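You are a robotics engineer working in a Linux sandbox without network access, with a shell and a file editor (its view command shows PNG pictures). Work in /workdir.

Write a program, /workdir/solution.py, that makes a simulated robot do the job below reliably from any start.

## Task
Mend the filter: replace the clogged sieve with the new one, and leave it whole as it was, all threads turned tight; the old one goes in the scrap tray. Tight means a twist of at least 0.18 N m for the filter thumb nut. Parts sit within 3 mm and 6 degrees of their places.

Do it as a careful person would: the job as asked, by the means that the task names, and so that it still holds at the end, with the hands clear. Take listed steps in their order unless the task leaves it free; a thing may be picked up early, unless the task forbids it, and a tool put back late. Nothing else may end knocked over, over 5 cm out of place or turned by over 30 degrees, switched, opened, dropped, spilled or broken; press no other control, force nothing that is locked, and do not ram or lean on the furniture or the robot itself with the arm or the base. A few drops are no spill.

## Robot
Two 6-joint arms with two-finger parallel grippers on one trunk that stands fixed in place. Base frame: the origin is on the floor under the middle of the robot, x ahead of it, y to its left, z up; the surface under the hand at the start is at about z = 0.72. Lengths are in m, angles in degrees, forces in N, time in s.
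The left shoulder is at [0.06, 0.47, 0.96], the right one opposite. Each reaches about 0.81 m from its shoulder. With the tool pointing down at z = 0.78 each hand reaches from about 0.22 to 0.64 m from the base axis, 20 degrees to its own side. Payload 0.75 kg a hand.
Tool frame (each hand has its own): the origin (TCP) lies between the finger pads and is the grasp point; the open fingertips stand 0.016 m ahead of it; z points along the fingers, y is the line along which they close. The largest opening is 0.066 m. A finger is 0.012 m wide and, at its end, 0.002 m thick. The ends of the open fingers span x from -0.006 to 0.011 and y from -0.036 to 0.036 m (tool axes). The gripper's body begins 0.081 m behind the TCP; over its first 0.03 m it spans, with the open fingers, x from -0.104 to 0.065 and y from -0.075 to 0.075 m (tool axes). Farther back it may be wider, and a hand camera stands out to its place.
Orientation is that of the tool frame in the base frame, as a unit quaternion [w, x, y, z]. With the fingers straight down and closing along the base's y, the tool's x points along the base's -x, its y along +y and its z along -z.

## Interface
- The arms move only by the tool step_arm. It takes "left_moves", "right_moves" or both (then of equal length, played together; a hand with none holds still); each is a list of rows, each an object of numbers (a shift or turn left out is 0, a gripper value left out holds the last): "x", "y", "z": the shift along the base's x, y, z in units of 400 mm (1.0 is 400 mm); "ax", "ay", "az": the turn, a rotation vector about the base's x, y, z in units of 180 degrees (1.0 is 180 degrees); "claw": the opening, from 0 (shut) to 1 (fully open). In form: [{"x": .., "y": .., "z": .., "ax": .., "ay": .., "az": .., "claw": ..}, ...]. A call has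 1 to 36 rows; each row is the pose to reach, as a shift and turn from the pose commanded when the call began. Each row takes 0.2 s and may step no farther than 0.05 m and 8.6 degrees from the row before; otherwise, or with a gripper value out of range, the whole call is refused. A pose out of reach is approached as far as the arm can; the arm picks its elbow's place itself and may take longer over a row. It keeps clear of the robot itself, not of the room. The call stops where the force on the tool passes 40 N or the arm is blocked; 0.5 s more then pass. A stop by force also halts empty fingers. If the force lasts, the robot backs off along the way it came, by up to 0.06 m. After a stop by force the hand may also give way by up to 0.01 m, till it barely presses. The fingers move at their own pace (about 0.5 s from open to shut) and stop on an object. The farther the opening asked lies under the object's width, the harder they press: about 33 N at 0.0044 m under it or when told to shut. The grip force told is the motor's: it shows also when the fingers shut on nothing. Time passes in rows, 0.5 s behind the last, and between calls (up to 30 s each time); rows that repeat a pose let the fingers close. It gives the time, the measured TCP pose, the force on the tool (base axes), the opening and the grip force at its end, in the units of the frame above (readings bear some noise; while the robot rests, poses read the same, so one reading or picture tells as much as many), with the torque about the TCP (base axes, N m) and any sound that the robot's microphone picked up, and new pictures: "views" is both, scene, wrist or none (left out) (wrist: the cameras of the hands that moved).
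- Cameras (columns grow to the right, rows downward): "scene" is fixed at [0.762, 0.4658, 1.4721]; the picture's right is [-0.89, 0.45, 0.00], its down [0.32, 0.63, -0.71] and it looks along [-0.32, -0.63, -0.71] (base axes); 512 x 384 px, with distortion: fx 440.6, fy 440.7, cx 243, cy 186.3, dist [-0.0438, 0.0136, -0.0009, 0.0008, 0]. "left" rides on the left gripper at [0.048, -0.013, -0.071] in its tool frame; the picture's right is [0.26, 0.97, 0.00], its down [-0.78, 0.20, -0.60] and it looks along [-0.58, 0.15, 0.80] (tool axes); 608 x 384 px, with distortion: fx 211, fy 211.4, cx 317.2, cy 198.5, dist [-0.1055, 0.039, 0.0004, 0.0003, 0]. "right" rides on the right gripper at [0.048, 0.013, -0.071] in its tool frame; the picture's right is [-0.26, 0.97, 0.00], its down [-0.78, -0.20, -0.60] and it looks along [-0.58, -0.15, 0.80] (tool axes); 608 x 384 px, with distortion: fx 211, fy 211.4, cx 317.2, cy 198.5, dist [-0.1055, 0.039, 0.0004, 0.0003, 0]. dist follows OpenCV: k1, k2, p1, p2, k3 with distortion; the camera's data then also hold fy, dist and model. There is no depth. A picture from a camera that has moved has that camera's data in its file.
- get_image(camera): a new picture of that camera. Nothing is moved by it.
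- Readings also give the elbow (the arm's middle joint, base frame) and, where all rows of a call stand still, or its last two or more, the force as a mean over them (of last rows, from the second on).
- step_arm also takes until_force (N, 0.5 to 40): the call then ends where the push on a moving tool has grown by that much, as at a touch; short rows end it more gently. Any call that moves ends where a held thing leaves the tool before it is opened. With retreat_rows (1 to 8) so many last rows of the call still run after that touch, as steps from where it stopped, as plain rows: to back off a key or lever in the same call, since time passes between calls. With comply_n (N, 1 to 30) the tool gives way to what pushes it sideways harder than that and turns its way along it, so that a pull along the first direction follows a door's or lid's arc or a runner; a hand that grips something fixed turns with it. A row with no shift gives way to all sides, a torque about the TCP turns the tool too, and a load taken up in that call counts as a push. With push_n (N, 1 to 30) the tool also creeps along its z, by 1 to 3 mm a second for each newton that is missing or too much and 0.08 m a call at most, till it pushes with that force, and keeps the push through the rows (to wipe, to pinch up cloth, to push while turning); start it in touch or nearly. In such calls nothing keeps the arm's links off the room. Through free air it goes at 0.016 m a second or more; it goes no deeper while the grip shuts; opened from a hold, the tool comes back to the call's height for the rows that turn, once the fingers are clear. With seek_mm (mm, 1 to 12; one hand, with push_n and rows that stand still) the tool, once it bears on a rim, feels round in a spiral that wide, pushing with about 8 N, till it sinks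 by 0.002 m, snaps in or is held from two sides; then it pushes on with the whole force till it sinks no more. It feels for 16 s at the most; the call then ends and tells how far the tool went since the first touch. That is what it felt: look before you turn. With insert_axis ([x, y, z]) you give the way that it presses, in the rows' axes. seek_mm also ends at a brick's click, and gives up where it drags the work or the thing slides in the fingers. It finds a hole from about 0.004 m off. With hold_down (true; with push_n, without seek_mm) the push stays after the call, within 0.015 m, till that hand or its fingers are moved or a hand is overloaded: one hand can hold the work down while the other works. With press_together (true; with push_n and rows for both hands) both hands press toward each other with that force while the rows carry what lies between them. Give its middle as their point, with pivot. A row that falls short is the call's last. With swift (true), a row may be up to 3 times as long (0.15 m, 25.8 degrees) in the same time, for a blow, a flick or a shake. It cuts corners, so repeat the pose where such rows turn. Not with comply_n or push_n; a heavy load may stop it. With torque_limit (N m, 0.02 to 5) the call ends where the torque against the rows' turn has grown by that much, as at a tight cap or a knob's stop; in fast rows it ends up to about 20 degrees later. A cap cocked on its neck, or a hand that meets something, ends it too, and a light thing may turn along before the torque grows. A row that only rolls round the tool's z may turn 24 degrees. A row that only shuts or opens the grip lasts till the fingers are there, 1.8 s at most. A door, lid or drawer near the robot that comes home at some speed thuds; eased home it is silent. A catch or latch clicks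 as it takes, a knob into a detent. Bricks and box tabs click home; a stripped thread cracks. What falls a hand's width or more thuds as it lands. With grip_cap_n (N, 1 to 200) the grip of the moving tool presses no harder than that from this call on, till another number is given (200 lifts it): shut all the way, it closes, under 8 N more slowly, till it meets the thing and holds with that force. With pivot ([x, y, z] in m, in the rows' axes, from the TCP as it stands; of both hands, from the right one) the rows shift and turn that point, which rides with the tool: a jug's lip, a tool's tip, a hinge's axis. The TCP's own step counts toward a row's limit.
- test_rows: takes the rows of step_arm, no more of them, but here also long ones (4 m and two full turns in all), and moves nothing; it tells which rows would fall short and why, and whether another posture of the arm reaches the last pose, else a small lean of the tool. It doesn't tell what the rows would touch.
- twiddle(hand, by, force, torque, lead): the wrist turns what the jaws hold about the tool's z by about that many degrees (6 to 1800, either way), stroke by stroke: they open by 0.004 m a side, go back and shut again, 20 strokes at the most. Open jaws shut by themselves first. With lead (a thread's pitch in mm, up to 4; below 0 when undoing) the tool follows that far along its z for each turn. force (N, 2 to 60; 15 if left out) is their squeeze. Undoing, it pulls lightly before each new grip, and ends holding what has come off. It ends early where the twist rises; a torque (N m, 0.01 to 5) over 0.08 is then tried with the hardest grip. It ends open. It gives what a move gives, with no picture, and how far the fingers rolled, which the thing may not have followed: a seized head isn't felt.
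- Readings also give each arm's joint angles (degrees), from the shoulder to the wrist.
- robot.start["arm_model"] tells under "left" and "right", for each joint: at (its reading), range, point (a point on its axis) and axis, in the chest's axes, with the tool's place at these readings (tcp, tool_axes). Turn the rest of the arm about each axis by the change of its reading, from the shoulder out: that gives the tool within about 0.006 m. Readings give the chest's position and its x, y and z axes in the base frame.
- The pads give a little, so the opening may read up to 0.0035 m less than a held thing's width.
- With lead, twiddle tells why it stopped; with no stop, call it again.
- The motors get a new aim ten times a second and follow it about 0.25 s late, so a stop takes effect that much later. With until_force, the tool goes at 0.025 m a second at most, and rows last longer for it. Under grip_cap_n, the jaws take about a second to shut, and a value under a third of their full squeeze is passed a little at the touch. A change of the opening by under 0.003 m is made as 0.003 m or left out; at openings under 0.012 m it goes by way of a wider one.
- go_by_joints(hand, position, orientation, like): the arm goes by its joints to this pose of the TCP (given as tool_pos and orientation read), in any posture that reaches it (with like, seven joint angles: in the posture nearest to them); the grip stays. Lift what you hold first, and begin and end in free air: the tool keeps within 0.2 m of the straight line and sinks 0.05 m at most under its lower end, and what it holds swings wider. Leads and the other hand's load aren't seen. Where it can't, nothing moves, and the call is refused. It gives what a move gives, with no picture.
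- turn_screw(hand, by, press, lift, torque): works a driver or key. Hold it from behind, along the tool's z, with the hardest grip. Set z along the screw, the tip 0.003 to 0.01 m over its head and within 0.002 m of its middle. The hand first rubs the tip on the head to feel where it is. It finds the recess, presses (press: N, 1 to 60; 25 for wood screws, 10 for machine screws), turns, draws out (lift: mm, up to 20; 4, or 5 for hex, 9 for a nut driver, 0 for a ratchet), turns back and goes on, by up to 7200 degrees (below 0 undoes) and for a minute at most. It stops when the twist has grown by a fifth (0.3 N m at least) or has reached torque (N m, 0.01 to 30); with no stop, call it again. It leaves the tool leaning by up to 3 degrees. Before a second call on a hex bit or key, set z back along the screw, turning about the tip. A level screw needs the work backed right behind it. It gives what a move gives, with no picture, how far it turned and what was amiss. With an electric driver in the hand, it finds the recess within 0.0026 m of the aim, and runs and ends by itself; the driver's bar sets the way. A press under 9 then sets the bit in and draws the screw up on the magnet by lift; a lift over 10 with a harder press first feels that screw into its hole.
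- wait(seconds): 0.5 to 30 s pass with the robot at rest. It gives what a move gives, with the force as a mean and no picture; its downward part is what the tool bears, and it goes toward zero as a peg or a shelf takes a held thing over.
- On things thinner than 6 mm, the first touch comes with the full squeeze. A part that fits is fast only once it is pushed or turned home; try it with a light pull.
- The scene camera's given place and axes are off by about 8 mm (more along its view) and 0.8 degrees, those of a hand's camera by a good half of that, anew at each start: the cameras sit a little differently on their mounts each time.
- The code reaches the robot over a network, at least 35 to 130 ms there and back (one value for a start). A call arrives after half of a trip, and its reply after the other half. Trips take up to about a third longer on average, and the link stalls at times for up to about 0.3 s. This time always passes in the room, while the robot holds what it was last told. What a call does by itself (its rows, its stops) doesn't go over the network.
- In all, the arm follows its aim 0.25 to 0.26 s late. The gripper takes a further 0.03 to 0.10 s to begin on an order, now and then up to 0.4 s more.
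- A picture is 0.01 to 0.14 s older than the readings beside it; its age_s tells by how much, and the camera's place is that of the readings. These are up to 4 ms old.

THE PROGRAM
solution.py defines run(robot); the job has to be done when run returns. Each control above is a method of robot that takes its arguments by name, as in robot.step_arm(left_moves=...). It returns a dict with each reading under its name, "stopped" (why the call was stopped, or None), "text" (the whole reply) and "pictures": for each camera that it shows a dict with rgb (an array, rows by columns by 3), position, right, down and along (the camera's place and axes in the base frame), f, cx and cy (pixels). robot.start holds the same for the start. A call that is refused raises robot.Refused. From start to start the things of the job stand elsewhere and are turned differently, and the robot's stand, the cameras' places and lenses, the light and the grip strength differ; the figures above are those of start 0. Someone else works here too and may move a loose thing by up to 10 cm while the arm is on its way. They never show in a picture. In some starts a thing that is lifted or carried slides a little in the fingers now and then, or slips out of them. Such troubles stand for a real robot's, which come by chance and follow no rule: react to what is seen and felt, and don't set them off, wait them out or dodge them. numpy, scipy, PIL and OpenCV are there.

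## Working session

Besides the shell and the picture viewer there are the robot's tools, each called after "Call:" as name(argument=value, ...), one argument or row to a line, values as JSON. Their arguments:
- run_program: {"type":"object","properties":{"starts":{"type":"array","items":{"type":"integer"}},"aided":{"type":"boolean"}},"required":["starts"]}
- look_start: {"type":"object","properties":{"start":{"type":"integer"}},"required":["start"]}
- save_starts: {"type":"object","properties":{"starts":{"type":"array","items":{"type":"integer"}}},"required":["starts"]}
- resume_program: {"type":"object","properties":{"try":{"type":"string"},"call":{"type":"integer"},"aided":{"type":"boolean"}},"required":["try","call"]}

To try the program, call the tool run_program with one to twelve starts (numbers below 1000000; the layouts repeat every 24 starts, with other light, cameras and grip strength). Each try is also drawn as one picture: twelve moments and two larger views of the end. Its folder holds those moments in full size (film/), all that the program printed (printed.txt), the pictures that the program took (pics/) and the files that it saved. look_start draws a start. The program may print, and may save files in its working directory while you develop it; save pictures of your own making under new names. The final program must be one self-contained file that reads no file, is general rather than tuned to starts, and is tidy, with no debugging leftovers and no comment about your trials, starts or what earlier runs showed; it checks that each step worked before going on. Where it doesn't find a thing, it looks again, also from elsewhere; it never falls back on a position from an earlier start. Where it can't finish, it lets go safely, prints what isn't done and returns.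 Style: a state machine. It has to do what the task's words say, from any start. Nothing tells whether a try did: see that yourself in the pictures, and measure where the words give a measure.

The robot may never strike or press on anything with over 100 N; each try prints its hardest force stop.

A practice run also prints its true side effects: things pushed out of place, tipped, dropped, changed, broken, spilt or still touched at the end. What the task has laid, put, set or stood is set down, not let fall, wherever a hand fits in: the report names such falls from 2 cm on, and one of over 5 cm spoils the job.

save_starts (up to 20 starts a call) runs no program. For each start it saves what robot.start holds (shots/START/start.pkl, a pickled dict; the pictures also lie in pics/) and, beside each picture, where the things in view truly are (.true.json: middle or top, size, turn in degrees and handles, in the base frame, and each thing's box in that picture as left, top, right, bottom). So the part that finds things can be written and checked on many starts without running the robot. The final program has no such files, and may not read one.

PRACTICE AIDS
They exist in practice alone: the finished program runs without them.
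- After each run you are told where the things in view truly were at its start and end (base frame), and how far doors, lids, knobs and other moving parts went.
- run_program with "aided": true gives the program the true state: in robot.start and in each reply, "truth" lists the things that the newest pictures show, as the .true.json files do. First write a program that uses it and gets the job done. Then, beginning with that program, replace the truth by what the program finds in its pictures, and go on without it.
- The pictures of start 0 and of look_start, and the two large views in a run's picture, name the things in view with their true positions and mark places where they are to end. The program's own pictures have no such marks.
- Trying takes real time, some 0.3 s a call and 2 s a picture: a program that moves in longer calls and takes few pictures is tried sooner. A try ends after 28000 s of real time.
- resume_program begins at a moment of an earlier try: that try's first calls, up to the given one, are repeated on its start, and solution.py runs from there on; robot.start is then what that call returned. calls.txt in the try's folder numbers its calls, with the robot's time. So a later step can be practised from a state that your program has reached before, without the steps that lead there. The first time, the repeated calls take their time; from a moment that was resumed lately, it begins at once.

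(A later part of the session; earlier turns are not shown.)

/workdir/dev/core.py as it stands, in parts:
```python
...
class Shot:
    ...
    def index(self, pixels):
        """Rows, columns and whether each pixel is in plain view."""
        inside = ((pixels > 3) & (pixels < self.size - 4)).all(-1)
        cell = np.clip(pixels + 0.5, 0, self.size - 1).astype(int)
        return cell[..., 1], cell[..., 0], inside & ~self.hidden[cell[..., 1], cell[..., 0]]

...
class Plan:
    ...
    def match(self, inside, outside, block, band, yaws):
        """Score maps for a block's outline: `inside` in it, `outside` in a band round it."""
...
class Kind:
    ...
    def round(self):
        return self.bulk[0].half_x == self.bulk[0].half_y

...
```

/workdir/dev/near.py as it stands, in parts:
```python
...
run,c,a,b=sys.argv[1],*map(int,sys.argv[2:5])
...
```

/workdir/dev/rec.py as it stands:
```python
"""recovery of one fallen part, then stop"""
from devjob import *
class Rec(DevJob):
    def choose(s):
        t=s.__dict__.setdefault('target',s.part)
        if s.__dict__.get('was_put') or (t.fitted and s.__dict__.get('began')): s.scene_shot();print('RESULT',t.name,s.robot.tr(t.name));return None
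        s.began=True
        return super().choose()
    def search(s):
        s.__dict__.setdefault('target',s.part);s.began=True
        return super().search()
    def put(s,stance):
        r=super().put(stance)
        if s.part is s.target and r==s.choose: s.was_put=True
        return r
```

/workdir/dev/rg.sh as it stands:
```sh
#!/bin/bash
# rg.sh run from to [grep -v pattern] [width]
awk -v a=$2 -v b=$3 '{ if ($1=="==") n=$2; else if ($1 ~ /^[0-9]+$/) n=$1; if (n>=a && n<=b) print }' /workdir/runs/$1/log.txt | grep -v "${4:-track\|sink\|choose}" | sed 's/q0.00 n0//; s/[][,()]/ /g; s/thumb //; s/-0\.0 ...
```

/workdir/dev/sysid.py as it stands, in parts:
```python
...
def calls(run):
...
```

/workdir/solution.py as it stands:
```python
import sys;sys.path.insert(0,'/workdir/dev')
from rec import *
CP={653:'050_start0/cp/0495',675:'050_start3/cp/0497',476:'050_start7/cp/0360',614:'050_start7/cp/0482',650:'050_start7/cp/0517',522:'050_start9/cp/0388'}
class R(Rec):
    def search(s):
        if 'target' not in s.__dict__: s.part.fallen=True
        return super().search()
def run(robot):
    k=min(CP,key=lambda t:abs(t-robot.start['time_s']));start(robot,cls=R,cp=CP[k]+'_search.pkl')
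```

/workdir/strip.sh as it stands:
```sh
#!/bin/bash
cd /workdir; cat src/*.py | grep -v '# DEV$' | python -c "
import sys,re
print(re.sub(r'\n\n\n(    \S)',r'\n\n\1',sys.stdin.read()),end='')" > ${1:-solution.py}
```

```bash
cd /workdir; dev/rg.sh 055_start7 360 560 'choose\|sink\|track\|examine\|hold\|recognise' 130 | head -50; ls runs/055_start7/cp | head -20 | tr '\n' ' '; echo; dev/rg.sh 056_start9 450 495 'choose\|sink\|track' 130 | head -30
```

```text
== 360 t476 search nut -0.06 0s 
 367 l propped 0.64 q0.85 n66 0.1 -6.2 -3.5 | -24.6 16.0 -0.3 o66.0 F 16.1 -14.8 1.2 Mz 0.11 0.533 0.015 0.739 -28.0 26 
== 367 t0 take clamp bar +0.00 2s 
 380 l pull 6.7 o31.4 F 0.2 -0.3 -5.7 Mz -0.06 0.535 0.12 0.818 -105.0 0 
== 382 t0 set_down clamp bar +0.00 3s 
 396 l rests -0.2 o31.4 F -6.1 6.9 8.0 Mz 0.02 0.395 0.117 0.734 -74.0 0 
== 399 t0 take filter dome +0.00 5s 
 411 l pull 6.3 o20.2 F 1.0 -0.3 -6.5 Mz 0 0.533 0.12 0.788 -105.0 0 
== 413 t0 set_down filter dome +0.00 5s 
 427 l rests -0.4 o20.2 F 0.4 0.6 6.8 Mz -0.02 0.564 0.307 0.767 -89.0 1 
== 430 t0 take baffle ring +0.00 6s 
 451 l pull 10.3 o45.8 F 19.5 -14.2 -2.9 Mz -0.05 0.537 0.118 0.785 -104.0 1 
== 453 t0 set_down baffle ring +0.00 7s 
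MOVED nut
== 458 t0 set_down baffle ring +0.00 7s 
 471 l rests -1.3 o45.8 F -2.6 2.3 10.4 Mz -0.01 0.442 0.221 0.736 -125.0 0 
== 474 t0 take clogged sieve +0.00 8s 
 488 l pull 8.3 o10.3 F -0.6 0.4 -6.0 Mz 0.06 0.534 0.12 0.779 -102.0 1 
== 490 t0 scrap clogged sieve +0.00 8s 
 505 l rests 3.0 o10.6 F -3.0 2.4 3.7 Mz 0.04 0.484 -0.061 0.762 -133.0 0 
== 508 t0 take new sieve +0.00 10s 
 521 l pull 8.7 o10.4 F -1.5 -0.1 -5.5 Mz 0.01 0.468 0.392 0.763 -90.0 1 
== 523 t0 fit new sieve +0.00 10s 
 533 l over gate -0.3 -0.5 2.1 | 0 0.6 -0.1 o10.4 F -6.4 4.7 2.0 Mz -0.1 0.534 0.119 0.801 -99.0 1 
 542 l in gate -0.9 0.9 -5.6 | 0 0.0 0.1 o10.4 F 14.9 -10.5 -2.9 Mz -0.02 0.534 0.12 0.794 -98.0 1 
 555 l rests 0.2 o10.4 F -5.0 3.0 6.7 Mz -0.02 0.535 0.12 0.771 -97.0 0 
SITS new sieve 0.3
== 558 t0 take baffle ring +0.00 11s 
0360_search.pkl 0367_take.pkl 0382_set_down.pkl 0399_take.pkl 0413_set_down.pkl 0430_take.pkl 0453_set_down.pkl 0458_set_down.pkl 0474_take.pkl 0490_scrap.pkl 0508_take.pkl 0523_fit.pkl 0558_take.pkl 0573_fit.pkl 0609_take.pkl 0623_fit.pkl 0683_take.pkl 0700_fit.pkl 0741_take.pkl 0756_fit.pkl 
 455 r rests 0.4 o46.1 F 0 1.2 5.9 Mz 0.07 0.286 -0.036 0.736 40.0 0 
 458 r recognise baffle ring q0.89 n66 0.6 0.1 0.3 | 0 -0.1 0 o65.0 F 1.0 -0.3 -5.0 Mz 0.1 0.286 -0.036 0.736 40.0 0 
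== 458 t0 take clamp bar +0.00 6s 
 464 r recognise clamp bar q0.79 n93 1.4 -0.1 0 | 0 -0.2 -0.2 o50.2 F 1.3 1.0 2.5 Mz -0.15 0.462 -0.09 0.749 -139.0 4 
 467 r recognise clamp bar q0.78 n91 0.4 0.2 -1.0 | 0.1 -0.1 0.1 o50.2 F 7.2 6.8 -5.1 Mz 0.06 0.462 -0.09 0.749 -139.0 4 
 469 r recognise clamp bar q0.75 n92 0.3 0.2 -0.2 | 0.1 -0.3 0 o50.2 F -12.1 -11.8 3.0 Mz -0.07 0.462 -0.09 0.749 -139.0 4 
 471 r pull 5.8 o31.7 F 1.8 2.1 -6.8 Mz 0.03 0.462 -0.091 0.755 -139.0 4 
 473 r hold q0.74 n71 -0.1 0 -0.1 | 0.1 -0.3 0 o31.7 F 4.0 2.7 -6.8 Mz 0.14 0.462 -0.091 0.768 -139.0 4 
== 473 t0 set_down clamp bar +0.00 7s 
 477 r hold q0.74 n69 -0.1 -0.1 -0.2 | 0 -0.1 0 o31.7 F 15.0 11.2 -2.6 Mz -0.06 0.502 -0.149 0.822 -140.0 4 
 480 r hold q0.76 n70 0.1 0 -0.1 | 0 -0.1 0.1 o31.7 F 10.4 7.2 -2.1 Mz -0.1 0.5 -0.147 0.767 -139.0 4 
 480 r recognise nut q0.95 n66 3.8 -4.1 -0.2 | 0.1 0 0.1 o31.7 F 10.4 7.2 -2.1 Mz -0.1 0.5 -0.147 0.767 -139.0 4 
 487 r rests 0.8 o31.4 F -11.6 -9.1 8.7 Mz -0.05 0.499 -0.148 0.735 -139.0 3 
 490 r recognise clamp bar q0.85 n91 -0.1 0 0.3 | -0.1 0.2 0 o50.4 F 0.2 0.3 -4.4 Mz 0.02 0.498 -0.148 0.734 -139.0 0 
RESULT clamp bar 0.498 -0.148 0.734 -139.0 0 
Not done: the clogged sieve isn't in the tray; the new sieve isn't in place; the baffle ring isn't in place; the filter dome isn't
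```

Call:
resume_program(
  try="050_start7",
  call=517,
  aided=true,
)

```text
start 7: the program ran to its end; ended at 688 s after 39 calls; force stops 0; side effects: none; picture: runs/057_start7/film.png
truly, at the start (base frame, m): filter housing middle [0.551, 0.116, 0.78], turned -103.0 degrees; new sieve middle [0.467, 0.393, 0.755], turned -90.0 degrees; baffle ring middle [0.54, 0.119, 0.775], turned -103.0 degrees; filter dome middle [0.54, 0.119, 0.782], turned -103.0 degrees; clamp bar middle [0.54, 0.119, 0.81], turned -103.0 degrees; filter thumb nut middle [0.554, 0.177, 0.823], turned -103.0 degrees; filter thumb nut middle [0.527, 0.06, 0.823], turned -103.0 degrees; scrap tray top [0.488, -0.062, 0.732], turned -90.0 degrees; scrap tray middle [0.488, -0.062, 0.74], turned -90.0 degrees; filter service board middle [0.468, 0.153, 0.724], turned -90.0 degrees; filter leaflet middle [0.76, 0.115, 0.853], turned -90.0 degrees
truly, at the end (base frame, m): filter housing middle [0.545, 0.117, 0.78], turned -105.0 degrees; new sieve middle [0.467, 0.393, 0.755], turned -90.0 degrees; baffle ring middle [0.447, 0.123, 0.744], turned 4.0 degrees; filter dome middle [0.649, 0.206, 0.755], turned -116.0 degrees; clamp bar middle [0.423, 0.12, 0.734], turned -92.0 degrees; filter thumb nut middle [0.483, 0.285, 0.735], turned -90.0 degrees; filter thumb nut middle [0.531, 0.015, 0.738], turned -28.0 degrees; clogged sieve middle [0.484, -0.06, 0.759], turned -100.0 degrees; scrap tray top [0.489, -0.064, 0.732], turned -90.0 degrees
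RESULT clogged sieve [([0.484, -0.06, 0.759], -100.0, 0)]
Not done: the new sieve isn't in place; the baffle ring isn't in place; the filter dome isn't in pla
== 552 t0 choose clogged sieve +0.00 [3s]
```

Call:
resume_program(
  try="050_start3",
  call=497,
  aided=true,
)

```text
start 3: the program ran to its end; ended at 726 s after 44 calls; force stops 0; side effects: sf dome is still touched; picture: runs/058_start3/film.png
truly, at the start (base frame, m): filter housing middle [0.508, 0.137, 0.78], turned -99.0 degrees; new sieve middle [0.408, 0.401, 0.755], turned -83.0 degrees; baffle ring middle [0.497, 0.139, 0.775], turned -99.0 degrees; filter dome middle [0.497, 0.139, 0.782], turned -99.0 degrees; clamp bar middle [0.497, 0.139, 0.81], turned -99.0 degrees; filter thumb nut middle [0.506, 0.198, 0.823], turned -99.0 degrees; filter thumb nut middle [0.487, 0.08, 0.823], turned -99.0 degrees; scrap tray top [0.485, -0.048, 0.732], turned -83.0 degrees; filter service board middle [0.438, 0.162, 0.724], turned -83.0 degrees; scrap tray middle [0.485, -0.048, 0.74], turned -83.0 degrees
truly, at the end (base frame, m): filter housing middle [0.503, 0.137, 0.78], turned -100.0 degrees; new sieve middle [0.408, 0.4, 0.755], turned -83.0 degrees; baffle ring middle [0.466, 0.183, 0.752], turned 150.0 degrees; filter dome middle [0.205, 0.25, 0.748], turned 31.0 degrees; clamp bar middle [0.411, 0.133, 0.734], turned -96.0 degrees; filter thumb nut middle [0.575, 0.296, 0.735], turned 5.0 degrees; filter thumb nut middle [0.426, 0.031, 0.735], turned 2.0 degrees; clogged sieve middle [0.49, -0.061, 0.759], turned -46.0 degrees; scrap tray top [0.485, -0.05, 0.732], turned -83.0 degrees
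MOVED thumb nut
RESULT clogged sieve [([0.49, -0.061, 0.759], -46.0, 0)]
Not done: the new sieve isn't in place; the baffle ring isn't in place; the filter dome isn't in pla
== 537 t0 choose clogged sieve +0.00 [4s]
```

```bash
cd /workdir; ./strip.sh; awk 'length>100' solution.py; (timeout 550 python dev/smoke.py 0,0,0 3,0.02,1 2>&1 | tail -8) & (timeout 560 python dev/plansim.py 1 'range(6)' 2>&1 | tail -8); wait
```

```text
0 0.0 964 calls 0 setbacks [] The filter is mended.
3 0.02 1032 calls 3 setbacks ["the baffle ring isn't where it should be", "the clamp bar doesn't show in its place", "the nut doesn't show on its stud"] The filter is mended.
ok 144 of 144 [(12, 141), (13, 3)] mean 5.5s
```

```bash
cd /workdir; ./strip.sh; cp solution.py dev/solution_059.py; wc -l solution.py; grep -c "DEV\|open(" solution.py
```

```text
2035 solution.py
0
```

Call:
run_program(
  starts=[108,109,110,111,112,113,114,115,116,117,118,119],
)

```text
start 108: the program ran to its end; ended at 1512 s after 1177 calls; force stops 0; side effects: none; picture: runs/059_start108/film.png
truly, at the start (base frame, m): filter housing middle [0.486, 0.114, 0.78], turned -92.0 degrees; new sieve middle [0.44, 0.399, 0.755], turned -92.0 degrees; baffle ring middle [0.475, 0.115, 0.775], turned -92.0 degrees; filter dome middle [0.475, 0.115, 0.782], turned -92.0 degrees; clamp bar middle [0.475, 0.115, 0.81], turned -92.0 degrees; filter thumb nut middle [0.477, 0.175, 0.823], turned -92.0 degrees; filter thumb nut middle [0.473, 0.055, 0.823], turned -92.0 degrees; scrap tray top [0.442, -0.056, 0.732], turned -92.0 degrees; filter service board middle [0.431, 0.16, 0.724], turned -92.0 degrees; scrap tray middle [0.442, -0.056, 0.74], turned -92.0 degrees
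truly, at the end (base frame, m): filter housing middle [0.478, 0.112, 0.78], turned -96.0 degrees; baffle ring middle [0.468, 0.113, 0.775], turned -110.0 degrees; filter dome middle [0.468, 0.113, 0.782], turned -94.0 degrees; clamp bar middle [0.468, 0.113, 0.81], turned -96.0 degrees; filter thumb nut middle [0.473, 0.173, 0.824], turned -109.0 degrees; filter thumb nut middle [0.461, 0.054, 0.823], turned 180.0 degrees; clogged sieve middle [0.445, -0.056, 0.759], turned -126.0 degrees; scrap tray top [0.443, -0.056, 0.732], turned -92.0 degrees
The filter is mended.

start 109: the program ran to its end; ended at 1434 s after 1096 calls; force stops 0; side effects: none; picture: runs/059_start109/film.png
truly, at the start (base frame, m): filter housing middle [0.385, -0.124, 0.78], turned -130.0 degrees; new sieve middle [0.542, 0.103, 0.755], turned -132.0 degrees; baffle ring middle [0.377, -0.117, 0.775], turned -130.0 degrees; filter dome middle [0.377, -0.117, 0.782], turned -130.0 degrees; clamp bar middle [0.377, -0.117, 0.81], turned -130.0 degrees; filter thumb nut middle [0.415, -0.071, 0.823], turned -130.0 degrees; filter thumb nut middle [0.339, -0.164, 0.823], turned -130.0 degrees; scrap tray top [0.251, -0.247, 0.732], turned -132.0 degrees; filter service board middle [0.381, -0.074, 0.724], turned -132.0 degrees; scrap tray middle [0.251, -0.247, 0.74], turned -132.0 degrees; filter leaflet middle [0.616, -0.279, 0.853], turned -131.0 degrees
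truly, at the end (base frame, m): filter housing middle [0.386, -0.125, 0.78], turned -130.0 degrees; new sieve middle [0.378, -0.118, 0.771], turned -145.0 degrees; baffle ring middle [0.378, -0.118, 0.775], turned -132.0 degrees; filter dome middle [0.378, -0.118, 0.782], turned -117.0 degrees; clamp bar middle [0.378, -0.117, 0.81], turned -131.0 degrees; filter thumb nut middle [0.417, -0.072, 0.823], turned 41.0 degrees; filter thumb nut middle [0.339, -0.163, 0.824], turned -124.0 degrees; clogged sieve middle [0.248, -0.244, 0.759], turned -155.0 degrees; scrap tray top [0.251, -0.246, 0.732], turned -132.0 degrees; sliding glass door middle [0.471, -0.783, 1.112], slid to 1.15 (shut 0.0, open 1.15); scrap tray middle [0.251, -0.246, 0.74], turned -132.0 degrees; filter leaflet middle [0.616, -0.279, 0.853], turned -131.0 degrees
truly, parts that move: sliding glass door slides from 0 (shut) to 1150 (open) mm: 1150 at the start, 1150 to 1150 on the way, 1150 at the end
The filter is mended.

start 110: the program ran to its end; ended at 1653 s after 1275 calls; force stops 0; side effects: none; picture: runs/059_start110/film.png
truly, at the start (base frame, m): filter housing middle [0.485, -0.093, 0.78], turned -126.0 degrees; new sieve middle [0.654, 0.126, 0.755], turned -132.0 degrees; baffle ring middle [0.476, -0.087, 0.775], turned -126.0 degrees; filter dome middle [0.476, -0.087, 0.782], turned -126.0 degrees; clamp bar middle [0.476, -0.087, 0.81], turned -126.0 degrees; filter thumb nut middle [0.511, -0.038, 0.823], turned -126.0 degrees; filter thumb nut middle [0.441, -0.136, 0.823], turned -126.0 degrees; scrap tray top [0.363, -0.224, 0.732], turned -132.0 degrees; filter service board middle [0.493, -0.052, 0.724], turned -132.0 degrees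; scrap tray middle [0.363, -0.224, 0.74], turned -132.0 degrees
truly, at the end (base frame, m): filter housing middle [0.484, -0.092, 0.78], turned -126.0 degrees; new sieve middle [0.475, -0.086, 0.771], turned 104.0 degrees; baffle ring middle [0.476, -0.086, 0.775], turned -126.0 degrees; filter dome middle [0.475, -0.086, 0.782], turned -124.0 degrees; clamp bar middle [0.474, -0.086, 0.81], turned -126.0 degrees; filter thumb nut middle [0.51, -0.037, 0.823], turned -136.0 degrees; filter thumb nut middle [0.44, -0.134, 0.824], turned -52.0 degrees; clogged sieve middle [0.366, -0.222, 0.759], turned -131.0 degrees; scrap tray top [0.364, -0.224, 0.732], turned -132.0 degrees; scrap tray middle [0.364, -0.224, 0.74], turned -132.0 degrees; sliding glass door middle [0.577, -0.747, 1.112], slid to 1.15 (shut 0.0, open 1.15); caddy leaflet middle [0.278, -0.816, 0.853], turned -135.0 degrees
truly, parts that move: sliding glass door slides from 0 (shut) to 1150 (open) mm: 1150 at the start, 1150 to 1150 on the way, 1150 at the end
The filter is mended.

start 111: the program ran to its end; ended at 1472 s after 1138 calls; force stops 0; side effects: none; picture: runs/059_start111/film.png
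truly, at the start (base frame, m): filter housing middle [0.468, 0.131, 0.78], turned -97.0 degrees; new sieve middle [0.383, 0.401, 0.755], turned -86.0 degrees; baffle ring middle [0.457, 0.132, 0.775], turned -97.0 degrees; filter dome middle [0.457, 0.132, 0.782], turned -97.0 degrees; clamp bar middle [0.457, 0.132, 0.81], turned -97.0 degrees; filter thumb nut middle [0.464, 0.191, 0.823], turned -97.0 degrees; filter thumb nut middle [0.45, 0.072, 0.823], turned -97.0 degrees; scrap tray top [0.431, -0.051, 0.732], turned -86.0 degrees; filter service board middle [0.398, 0.162, 0.724], turned -86.0 degrees; scrap tray middle [0.431, -0.051, 0.74], turned -86.0 degrees; filter leaflet middle [0.736, 0.262, 0.853], turned -96.0 degrees
truly, at the end (base frame, m): filter housing middle [0.464, 0.13, 0.78], turned -98.0 degrees; baffle ring middle [0.454, 0.131, 0.775], turned -112.0 degrees; filter dome middle [0.454, 0.132, 0.782], turned -96.0 degrees; clamp bar middle [0.454, 0.132, 0.81], turned -99.0 degrees; filter thumb nut middle [0.462, 0.191, 0.824], turned -116.0 degrees; filter thumb nut middle [0.445, 0.073, 0.823], turned 128.0 degrees; clogged sieve middle [0.433, -0.053, 0.759], turned -124.0 degrees; scrap tray top [0.432, -0.052, 0.732], turned -86.0 degrees
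The filter is mended.

start 112: the program ran to its end; ended at 1490 s after 1205 calls; force stops 0; side effects: none; picture: runs/059_start112/film.png
truly, at the start (base frame, m): filter housing middle [0.469, 0.127, 0.78], turned -85.0 degrees; new sieve middle [0.404, 0.4, 0.755], turned -88.0 degrees; baffle ring middle [0.458, 0.126, 0.775], turned -85.0 degrees; filter dome middle [0.458, 0.126, 0.782], turned -85.0 degrees; clamp bar middle [0.458, 0.126, 0.81], turned -85.0 degrees; filter thumb nut middle [0.454, 0.186, 0.823], turned -85.0 degrees; filter thumb nut middle [0.463, 0.066, 0.823], turned -85.0 degrees; scrap tray top [0.442, -0.054, 0.732], turned -88.0 degrees; scrap tray middle [0.442, -0.054, 0.74], turned -88.0 degrees; filter service board middle [0.413, 0.16, 0.724], turned -88.0 degrees
truly, at the end (base frame, m): filter housing middle [0.458, 0.125, 0.78], turned -90.0 degrees; baffle ring middle [0.448, 0.125, 0.775], turned -105.0 degrees; filter dome middle [0.448, 0.125, 0.782], turned -90.0 degrees; clamp bar middle [0.448, 0.125, 0.81], turned -90.0 degrees; filter thumb nut middle [0.448, 0.185, 0.824], turned -79.0 degrees; filter thumb nut middle [0.447, 0.065, 0.823], turned 177.0 degrees; clogged sieve middle [0.439, -0.054, 0.759], turned -123.0 degrees; scrap tray top [0.442, -0.054, 0.732], turned -88.0 degrees
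The filter is mended.

start 113: the program ran to its end; ended at 1548 s after 1257 calls; force stops 0; side effects: none; picture: runs/059_start113/film.png
truly, at the start (base frame, m): filter housing middle [0.461, -0.07, 0.78], turned -137.0 degrees; new sieve middle [0.637, 0.135, 0.755], turned -132.0 degrees; baffle ring middle [0.453, -0.062, 0.775], turned -137.0 degrees; filter dome middle [0.453, -0.062, 0.782], turned -137.0 degrees; clamp bar middle [0.453, -0.062, 0.81], turned -137.0 degrees; filter thumb nut middle [0.497, -0.021, 0.823], turned -137.0 degrees; filter thumb nut middle [0.409, -0.103, 0.823], turned -137.0 degrees; scrap tray top [0.348, -0.217, 0.732], turned -132.0 degrees; filter service board middle [0.477, -0.044, 0.724], turned -132.0 degrees; sliding glass door middle [0.542, -0.712, 1.112], slid to 1.15 (shut 0.0, open 1.15); scrap tray middle [0.348, -0.217, 0.74], turned -132.0 degrees
truly, at the end (base frame, m): filter housing middle [0.46, -0.071, 0.78], turned -138.0 degrees; new sieve middle [0.453, -0.063, 0.771], turned -153.0 degrees; baffle ring middle [0.453, -0.063, 0.775], turned -146.0 degrees; filter dome middle [0.453, -0.063, 0.782], turned -97.0 degrees; clamp bar middle [0.453, -0.062, 0.81], turned -138.0 degrees; filter thumb nut middle [0.497, -0.022, 0.823], turned -136.0 degrees; filter thumb nut middle [0.408, -0.103, 0.824], turned -120.0 degrees; clogged sieve middle [0.348, -0.215, 0.759], turned -148.0 degrees; scrap tray top [0.348, -0.217, 0.732], turned -132.0 degrees; sliding glass door middle [0.542, -0.712, 1.112], slid to 1.15 (shut 0.0, open 1.15); scrap tray middle [0.348, -0.217, 0.74], turned -132.0 degrees; caddy leaflet middle [0.243, -0.78, 0.853], turned -135.0 degrees
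truly, parts that move: sliding glass door slides from 0 (shut) to 1150 (open) mm: 1150 at the start, 1150 to 1150 on the way, 1150 at the end
The filter is mended.

start 114: the program ran to its end; ended at 1587 s after 1212 calls; force stops 0; side effects: none; picture: runs/059_start114/film.png
truly, at the start (base frame, m): filter housing middle [0.474, -0.085, 0.78], turned -142.0 degrees; new sieve middle [0.62, 0.154, 0.755], turned -134.0 degrees; baffle ring middle [0.467, -0.076, 0.775], turned -142.0 degrees; filter dome middle [0.467, -0.076, 0.782], turned -142.0 degrees; clamp bar middle [0.467, -0.076, 0.81], turned -142.0 degrees; filter thumb nut middle [0.514, -0.039, 0.823], turned -142.0 degrees; filter thumb nut middle [0.42, -0.113, 0.823], turned -142.0 degrees; scrap tray top [0.317, -0.186, 0.732], turned -134.0 degrees; scrap tray middle [0.317, -0.186, 0.74], turned -134.0 degrees; filter service board middle [0.453, -0.018, 0.724], turned -134.0 degrees; filter leaflet middle [0.734, -0.15, 0.853], turned -135.0 degrees
truly, at the end (base frame, m): filter housing middle [0.474, -0.086, 0.78], turned -143.0 degrees; new sieve middle [0.467, -0.077, 0.771], turned -152.0 degrees; baffle ring middle [0.467, -0.077, 0.775], turned -80.0 degrees; filter dome middle [0.467, -0.077, 0.782], turned -156.0 degrees; clamp bar middle [0.467, -0.076, 0.81], turned -143.0 degrees; filter thumb nut middle [0.515, -0.041, 0.823], turned 75.0 degrees; filter thumb nut middle [0.419, -0.113, 0.824], turned 145.0 degrees; clogged sieve middle [0.319, -0.18, 0.759], turned -149.0 degrees; scrap tray top [0.317, -0.186, 0.732], turned -134.0 degrees; sliding glass door middle [0.542, -0.712, 1.112], slid to 1.15 (shut 0.0, open 1.15); caddy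 leaflet middle [0.243, -0.78, 0.853], turned -135.0 degrees; scrap tray middle [0.317, -0.186, 0.74], turned -134.0 degrees
truly, parts that move: sliding glass door slides from 0 (shut) to 1150 (open) mm: 1150 at the start, 1150 to 1150 on the way, 1150 at the end
Setback: the thumb nut isn't where it should be
The filter is mended.

start 115: the program ran to its end; ended at 1477 s after 1132 calls; force stops 0; side effects: none; picture: runs/059_start115/film.png
truly, at the start (base frame, m): filter housing middle [0.474, -0.078, 0.78], turned 178.0 degrees; new sieve middle [0.631, 0.156, 0.755], turned -131.0 degrees; baffle ring middle [0.474, -0.067, 0.775], turned 178.0 degrees; filter dome middle [0.474, -0.067, 0.782], turned 178.0 degrees; clamp bar middle [0.474, -0.067, 0.81], turned 178.0 degrees; filter thumb nut middle [0.534, -0.069, 0.823], turned 178.0 degrees; filter thumb nut middle [0.414, -0.064, 0.823], turned 178.0 degrees; scrap tray top [0.347, -0.2, 0.732], turned -131.0 degrees; filter service board middle [0.473, -0.025, 0.724], turned -131.0 degrees; scrap tray middle [0.347, -0.2, 0.74], turned -131.0 degrees
truly, at the end (base frame, m): filter housing middle [0.474, -0.084, 0.78], turned 174.0 degrees; new sieve middle [0.475, -0.073, 0.771], turned -163.0 degrees; baffle ring middle [0.476, -0.073, 0.775], turned 173.0 degrees; filter dome middle [0.475, -0.073, 0.782], turned 165.0 degrees; clamp bar middle [0.475, -0.073, 0.81], turned 174.0 degrees; filter thumb nut middle [0.535, -0.079, 0.823], turned -179.0 degrees; filter thumb nut middle [0.416, -0.067, 0.824], turned 178.0 degrees; clogged sieve middle [0.351, -0.2, 0.759], turned 170.0 degrees; scrap tray top [0.347, -0.2, 0.732], turned -131.0 degrees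; sliding glass door middle [0.542, -0.712, 1.112], slid to 1.15 (shut 0.0, open 1.15); scrap tray middle [0.347, -0.2, 0.74], turned -131.0 degrees; caddy leaflet middle [0.243, -0.78, 0.853], turned -135.0 degrees
truly, parts that move: sliding glass door slides from 0 (shut) to 1150 (open) mm: 1150 at the start, 1150 to 1150 on the way, 1150 at the end
The filter is mended.

start 116: the program ran to its end; ended at 1457 s after 1175 calls; force stops 0; side effects: none; picture: runs/059_start116/film.png
truly, at the start (base frame, m): filter housing middle [0.378, -0.059, 0.78], turned -143.0 degrees; new sieve middle [0.586, 0.119, 0.755], turned -135.0 degrees; baffle ring middle [0.372, -0.051, 0.775], turned -143.0 degrees; filter dome middle [0.372, -0.051, 0.782], turned -143.0 degrees; clamp bar middle [0.372, -0.051, 0.81], turned -143.0 degrees; filter thumb nut middle [0.42, -0.015, 0.823], turned -143.0 degrees; filter thumb nut middle [0.324, -0.087, 0.823], turned -143.0 degrees; scrap tray top [0.279, -0.217, 0.732], turned -135.0 degrees; filter service board middle [0.417, -0.051, 0.724], turned -135.0 degrees; scrap tray middle [0.279, -0.217, 0.74], turned -135.0 degrees; filter leaflet middle [0.723, -0.269, 0.853], turned -135.0 degrees
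truly, at the end (base frame, m): filter housing middle [0.38, -0.059, 0.78], turned -144.0 degrees; new sieve middle [0.373, -0.05, 0.771], turned -160.0 degrees; baffle ring middle [0.374, -0.05, 0.775], turned -144.0 degrees; filter dome middle [0.373, -0.05, 0.782], turned -95.0 degrees; clamp bar middle [0.373, -0.05, 0.81], turned -144.0 degrees; filter thumb nut middle [0.422, -0.015, 0.823], turned -125.0 degrees; filter thumb nut middle [0.325, -0.086, 0.824], turned -159.0 degrees; clogged sieve middle [0.279, -0.217, 0.759], turned -147.0 degrees; scrap tray top [0.28, -0.216, 0.732], turned -135.0 degrees; sliding glass door middle [0.506, -0.747, 1.112], slid to 1.15 (shut 0.0, open 1.15); scrap tray middle [0.28, -0.216, 0.74], turned -135.0 degrees; caddy leaflet middle [0.208, -0.816, 0.853], turned -135.0 degrees
truly, parts that move: sliding glass door slides from 0 (shut) to 1150 (open) mm: 1150 at the start, 1150 to 1150 on the way, 1150 at the end
The filter is mended.

start 117: the program ran to its end; ended at 1479 s after 1161 calls; force stops 0; side effects: none; picture: runs/059_start117/film.png
truly, at the start (base frame, m): filter housing middle [0.518, 0.121, 0.78], turned -85.0 degrees; new sieve middle [0.464, 0.397, 0.755], turned -91.0 degrees; baffle ring middle [0.507, 0.12, 0.775], turned -85.0 degrees; filter dome middle [0.507, 0.12, 0.782], turned -85.0 degrees; clamp bar middle [0.507, 0.12, 0.81], turned -85.0 degrees; filter thumb nut middle [0.502, 0.18, 0.823], turned -85.0 degrees; filter thumb nut middle [0.512, 0.06, 0.823], turned -85.0 degrees; scrap tray top [0.474, -0.058, 0.732], turned -91.0 degrees; scrap tray middle [0.474, -0.058, 0.74], turned -91.0 degrees; filter service board middle [0.459, 0.157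, 0.724], turned -91.0 degrees
truly, at the end (base frame, m): filter housing middle [0.504, 0.118, 0.78], turned -90.0 degrees; baffle ring middle [0.493, 0.118, 0.775], turned -105.0 degrees; filter dome middle [0.493, 0.118, 0.782], turned -89.0 degrees; clamp bar middle [0.493, 0.118, 0.81], turned -90.0 degrees; filter thumb nut middle [0.493, 0.178, 0.824], turned -69.0 degrees; filter thumb nut middle [0.493, 0.058, 0.823], turned -140.0 degrees; clogged sieve middle [0.47, -0.062, 0.759], turned -138.0 degrees; scrap tray top [0.474, -0.058, 0.732], turned -91.0 degrees
The filter is mended.

start 118: the program ran to its end; ended at 1480 s after 1172 calls; force stops 0; side effects: none; picture: runs/059_start118/film.png
truly, at the start (base frame, m): filter housing middle [0.372, -0.068, 0.78], turned -122.0 degrees; new sieve middle [0.608, 0.083, 0.755], turned -134.0 degrees; baffle ring middle [0.363, -0.062, 0.775], turned -122.0 degrees; filter dome middle [0.363, -0.062, 0.782], turned -122.0 degrees; clamp bar middle [0.363, -0.062, 0.81], turned -122.0 degrees; filter thumb nut middle [0.395, -0.011, 0.823], turned -122.0 degrees; filter thumb nut middle [0.331, -0.113, 0.823], turned -122.0 degrees; scrap tray top [0.305, -0.257, 0.732], turned -134.0 degrees; scrap tray middle [0.305, -0.257, 0.74], turned -134.0 degrees; filter service board middle [0.441, -0.089, 0.724], turned -134.0 degrees; filter leaflet middle [0.706, -0.274, 0.853], turned -133.0 degrees
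truly, at the end (base frame, m): filter housing middle [0.373, -0.069, 0.78], turned -123.0 degrees; new sieve middle [0.363, -0.063, 0.771], turned -138.0 degrees; baffle ring middle [0.363, -0.062, 0.775], turned -126.0 degrees; filter dome middle [0.364, -0.063, 0.782], turned -111.0 degrees; clamp bar middle [0.364, -0.062, 0.81], turned -124.0 degrees; filter thumb nut middle [0.396, -0.012, 0.823], turned 59.0 degrees; filter thumb nut middle [0.331, -0.113, 0.824], turned -110.0 degrees; clogged sieve middle [0.307, -0.255, 0.759], turned -135.0 degrees; scrap tray top [0.305, -0.257, 0.732], turned -134.0 degrees; scrap tray middle [0.305, -0.257, 0.74], turned -134.0 degrees; sliding glass door middle [0.542, -0.783, 1.112], slid to 1.15 (shut 0.0, open 1.15)
truly, parts that move: sliding glass door slides from 0 (shut) to 1150 (open) mm: 1150 at the start, 1150 to 1150 on the way, 1150 at the end
The filter is mended.

start 119: the program ran to its end; ended at 1135 s after 954 calls; force stops 0; side effects: none; picture: runs/059_start119/film.png
truly, at the start (base frame, m): filter housing middle [0.413, -0.008, 0.78], turned -156.0 degrees; new sieve middle [0.638, 0.145, 0.755], turned -139.0 degrees; baffle ring middle [0.408, 0.002, 0.775], turned -156.0 degrees; filter dome middle [0.408, 0.002, 0.782], turned -156.0 degrees; clamp bar middle [0.408, 0.002, 0.81], turned -156.0 degrees; filter thumb nut middle [0.463, 0.026, 0.823], turned -156.0 degrees; filter thumb nut middle [0.353, -0.023, 0.823], turned -156.0 degrees; scrap tray top [0.309, -0.171, 0.732], turned -139.0 degrees; scrap tray middle [0.309, -0.171, 0.74], turned -139.0 degrees; filter service board middle [0.458, -0.014, 0.724], turned -139.0 degrees; filter leaflet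 middle [0.782, -0.193, 0.853], turned -133.0 degrees
truly, at the end (base frame, m): filter housing middle [0.413, -0.007, 0.78], turned -151.0 degrees; new sieve middle [0.407, 0.003, 0.771], turned -169.0 degrees; baffle ring middle [0.408, 0.003, 0.775], turned -142.0 degrees; filter dome middle [0.408, 0.003, 0.782], turned -158.0 degrees; clamp bar middle [0.485, 0.09, 0.742], turned 160.0 degrees; filter thumb nut middle [0.505, 0.127, 0.735], turned 176.0 degrees; filter thumb nut middle [0.437, -0.191, 0.735], turned 154.0 degrees; clogged sieve middle [0.307, -0.165, 0.759], turned 148.0 degrees; scrap tray top [0.31, -0.171, 0.732], turned -139.0 degrees; sliding glass door middle [0.542, -0.712, 1.112], slid to 1.15 (shut 0.0, open 1.15); caddy leaflet middle [0.243, -0.78, 0.853], turned -135.0 degrees; scrap tray middle [0.31, -0.171, 0.74], turned -139.0 degrees
truly, parts that move: sliding glass door slides from 0 (shut) to 1150 (open) mm: 1150 at the start, 1150 to 1150 on the way, 1150 at the end
Setback: the housing doesn't show
Setback: the housing doesn't show
Setback: the housing doesn't show
Setback: the housing doesn't show
Setback: the housing doesn't show
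Setback: the housing doesn't show
Setback: the housing doesn't show
Setback: the housing doesn't show
Setback: the housing doesn't show
Setback: the housing doesn't show
Setback: stopped in row 9 (left hand): the held thing left the tool; the commanded pose is now the measured one
Not done: the clamp bar isn't in place; the thumb nut isn't in place; the thumb nut isn't in place; a thumb nut isn't tight; a thumb nut isn't tight
```

```bash
cd /workdir; cmp solution.py dev/solution_059.py; ls runs/059_start119 | head; ls runs/059_start119/pics | tail -50 | grep -v json | tr '\n' ' '; tail -75 runs/059_start119/calls.txt | awk '{printf "%s:%s:%s ", $1,$2,substr($4,1,4)}'; cat dev/near.py
```

```text
calls.txt
film
film.png
pics
printed.txt
solution.py
856_left.png 862_left.png 867_left.png 869_left.png 884_left.png 888_left.png 891_left.png 903_left.png 907_left.png 912_left.png 918_left.png 923_left.png 925_left.png 938_left.png 942_left.png 944_left.png 953_left.png 957_left.png 962_left.png 968_left.png 973_left.png 976_left.png 986_left.png 992_left.png 994_left.png 880:1061.3:get_ 881:1062.4:step 882:1063.2:go_b 883:1064.1:step 884:1064.2:get_ 885:1066.3:step 886:1066.4:get_ 887:1067.4:step 888:1068.2:step 889:1068.9:step 890:1069.7:step 891:1070.5:step 892:1071.2:step 893:1072.0:step 894:1072.8:step 895:1072.9:get_ 896:1074.3:step 897:1075.4:step 898:1076.4:step 899:1076.5:get_ 900:1077.9:step 901:1078.7:go_b 902:1081.9:step 903:1083.0:step 904:1083.1:get_ 905:1084.5:go_b 906:1085.9:step 907:1086.7:go_b 908:1087.4:step 909:1088.6:step 910:1088.7:get_ 911:1090.1:go_b 912:1091.5:step 913:1093.2:go_b 914:1096.3:step 915:1096.4:get_ 916:1098.0:step 917:1098.8:step 918:1098.9:get_ 919:1100.2:step 920:1101.0:step 921:1101.7:step 922:1102.5:step 923:1103.3:step 924:1104.0:step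 925:1104.8:step 926:1106.0:step 927:1107.5:step 928:1107.6:get_ 929:1108.7:step 930:1109.5:go_b 931:1110.3:step 932:1111.2:step 933:1111.2:get_ 934:1113.1:step 935:1113.1:get_ 936:1114.1:step 937:1114.9:step 938:1115.7:step 939:1116.5:step 940:1117.2:step 941:1118.0:step 942:1118.1:get_ 943:1119.5:step 944:1120.7:step 945:1121.6:step 946:1121.7:get_ 947:1123.1:step 948:1123.9:go_b 949:1126.6:step 950:1127.4:go_b 951:1128.6:step 952:1129.9:step 953:1130.7:go_b 954:1134.9:step """near.py RUN call n_before n_after: montage of the pictures around a call"""
import sys,glob,cv2,numpy as np
run,c,a,b=sys.argv[1],*map(int,sys.argv[2:5])
L=[l.split() for l in open(f'/workdir/runs/{run}/calls.txt')];G=[int(l[0]) for l in L if l[3]=='get_image']
k=sum(g<c for g in G);ims=[]
for i in range(k-a,min(k+b,len(G))):
    f=sorted(glob.glob(f'/workdir/runs/{run}/pics/*.png'),key=lambda f:int(f.split('/')[-1].split('_')[0]))[i+3];im=cv2.imread(f)
    im=cv2.resize(im,(608,384)) if 'scene' in f else im
    if 'scene' not in f and len(sys.argv)<6: im=cv2.resize(im[60:300,150:530],(608,384),interpolation=cv2.INTER_CUBIC)
    im=cv2.resize(im,(426,269),interpolation=cv2.INTER_AREA);cv2.putText(im,'%d %s'%(G[i],f.split('_')[-1][:1]),(4,18),0,.6,(0,255,255),2);ims.append(im)
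while len(ims)%3: ims.append(ims[0]*0)
cv2.imwrite('/workdir/tmp/a.png',np.vstack([np.hstack(ims[i:i+3]) for i in range(0,len(ims),3)]));print(G[max(k-a-25,0):k+b])
```

View /workdir/runs/059_start119/film.png

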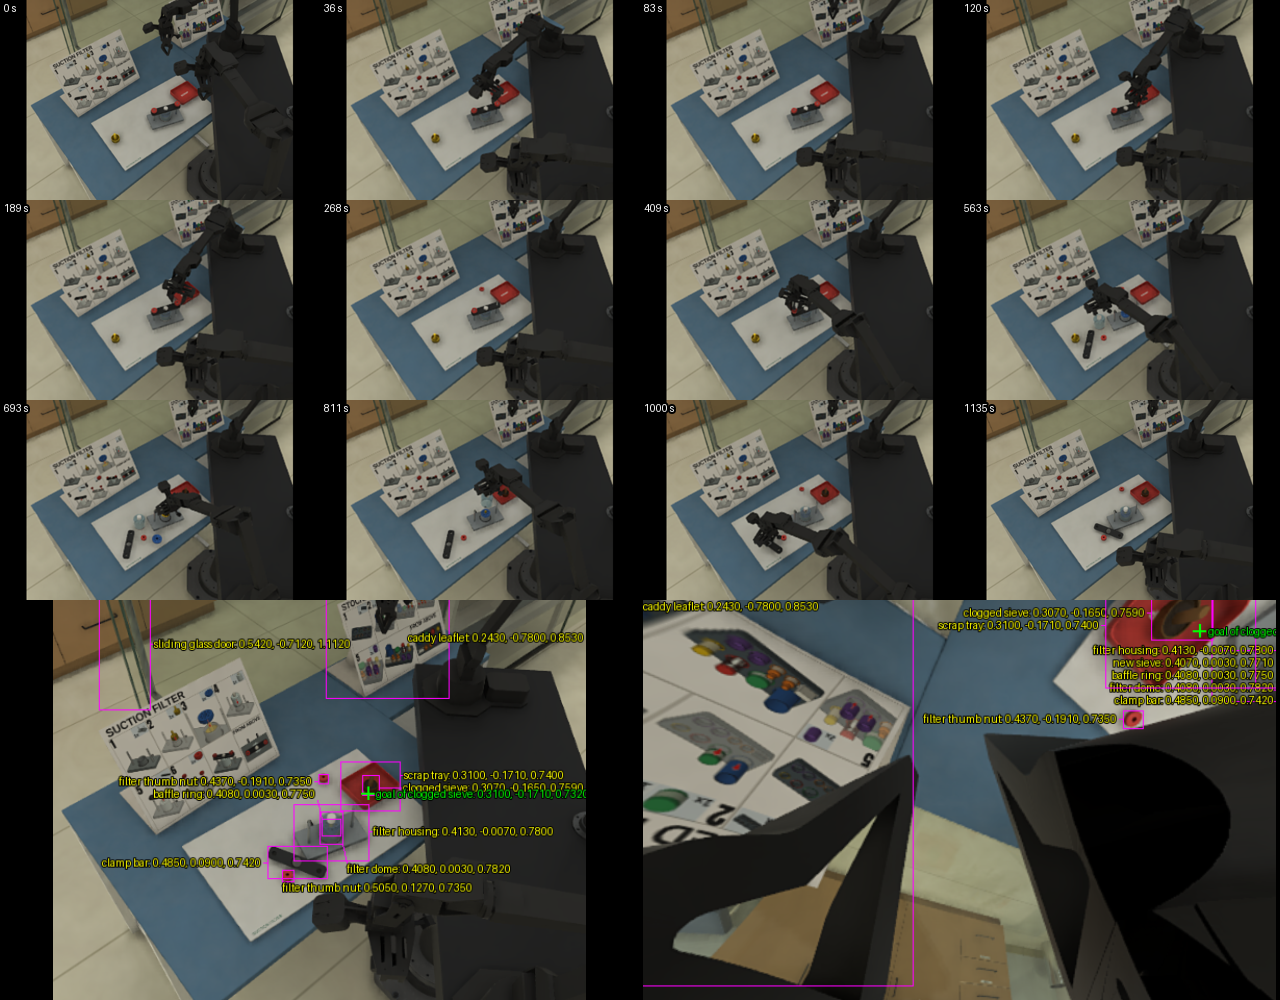

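```bash
cd /workdir; python dev/near.py 059_start119 904 0 3 full; python - <<'E'
import cv2,glob,numpy as np
L=[l.split() for l in open('/workdir/runs/059_start119/calls.txt')];G=[int(l[0]) for l in L if l[3]=='get_image']
F=sorted(glob.glob('/workdir/runs/059_start119/pics/*.png'),key=lambda f:int(f.split('/')[-1].split('_')[0]))[3:]
print([(g,l[1]) for g in G[-62:] for l in [L[g-1]]])
ims=[cv2.imread(F[G.index(g)]) for g in (899,904,910,915)]
cv2.imwrite('/workdir/tmp/a.png',np.vstack([np.hstack(ims[:2]),np.hstack(ims[2:])]));print([F[G.index(g)] for g in (899,904,910,915)])
E
```

```text
[770, 772, 782, 786, 788, 791, 795, 800, 806, 811, 813, 827, 831, 834, 846, 850, 855, 861, 866, 868, 880, 884, 886, 895, 899, 904, 910, 915]
[(578, '721.9'), (582, '724.6'), (587, '729.6'), (593, '735.5'), (614, '762.7'), (630, '787.8'), (635, '793.3'), (639, '795.9'), (648, '802.6'), (652, '806.4'), (658, '813.7'), (672, '834.9'), (700, '881.4'), (703, '884.9'), (705, '887.0'), (707, '888.1'), (711, '891.5'), (716, '899.8'), (722, '905.5'), (727, '913.5'), (729, '915.2'), (738, '923.3'), (742, '926.0'), (744, '928.1'), (750, '932.2'), (754, '935.9'), (759, '942.6'), (765, '948.3'), (770, '956.3'), (772, '958.0'), (782, '966.8'), (786, '969.5'), (788, '971.5'), (791, '973.4'), (795, '977.0'), (800, '983.7'), (806, '989.4'), (811, '997.4'), (813, '999.2'), (827, '1010.8'), (831, '1013.4'), (834, '1016.5'), (846, '1025.5'), (850, '1029.0'), (855, '1035.6'), (861, '1041.5'), (866, '1049.2'), (868, '1050.9'), (880, '1061.3'), (884, '1064.2'), (886, '1066.4'), (895, '1072.9'), (899, '1076.5'), (904, '1083.1'), (910, '1088.7'), (915, '1096.4'), (918, '1098.9'), (928, '1107.6'), (933, '1111.2'), (935, '1113.1'), (942, '1118.1'), (946, '1121.7')]
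['/workdir/runs/059_start119/pics/957_left.png', '/workdir/runs/059_start119/pics/962_left.png', '/workdir/runs/059_start119/pics/968_left.png', '/workdir/runs/059_start119/pics/973_left.png']
```

View /workdir/tmp/a.png

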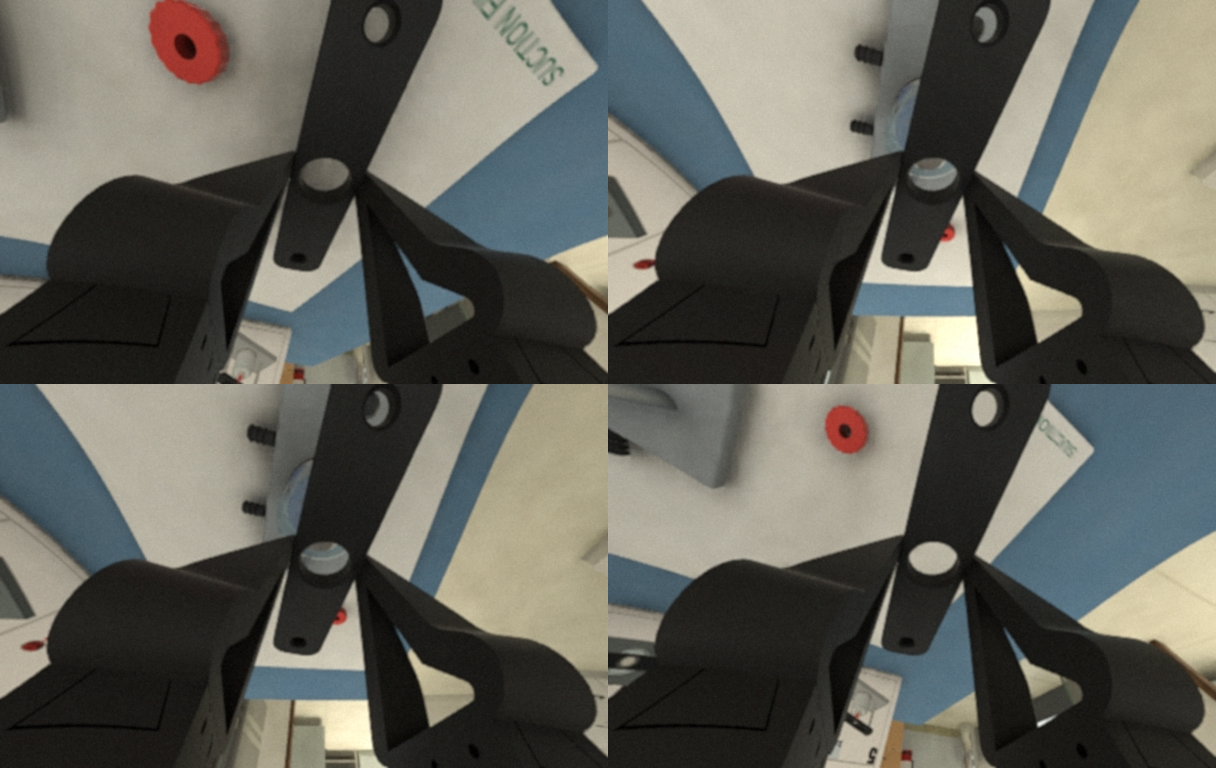

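```bash
cd /workdir; python - <<'E'
import glob,re,collections,numpy as np
S=collections.defaultdict(list)
for f in sorted(glob.glob('runs/04[4-9]_*/log.txt'))+glob.glob('runs/05[25]_*/log.txt'):
    st=None;last=None
    for l in open(f):
        if l.startswith('=='): w=l.split();st=(w[3],w[5]);k=0
        m=re.match(r'\s+(\d+) \w track q([\d.]+) n(\d+) \[(\S+) (\S+)',l)
        if m and st[0] in('fit','take'):
            if m[1]!=last: k+=1;S[st+(min(k,3),)].append([float(m[2]),int(m[3]),0,np.hypot(float(m[4]),float(m[5]))])
            else: S[st+(min(k,3),)][-1][2]+=1
            last=m[1]
for k,v in sorted(S.items()):
    v=np.array(v);print(k,len(v),'q',np.percentile(v[:,0],[0,10,50]).round(2),'n',np.percentile(v[:,1],[0,10,50,90]).round(),'retries',int((v[:,2]>0).sum()),'shift',np.percentile(v[:,3],[50,90,100]).round(1))
E
```

```text
Traceback (most recent call last):
  File "<stdin>", line 6, in <module>
IndexError: list index out of range
```

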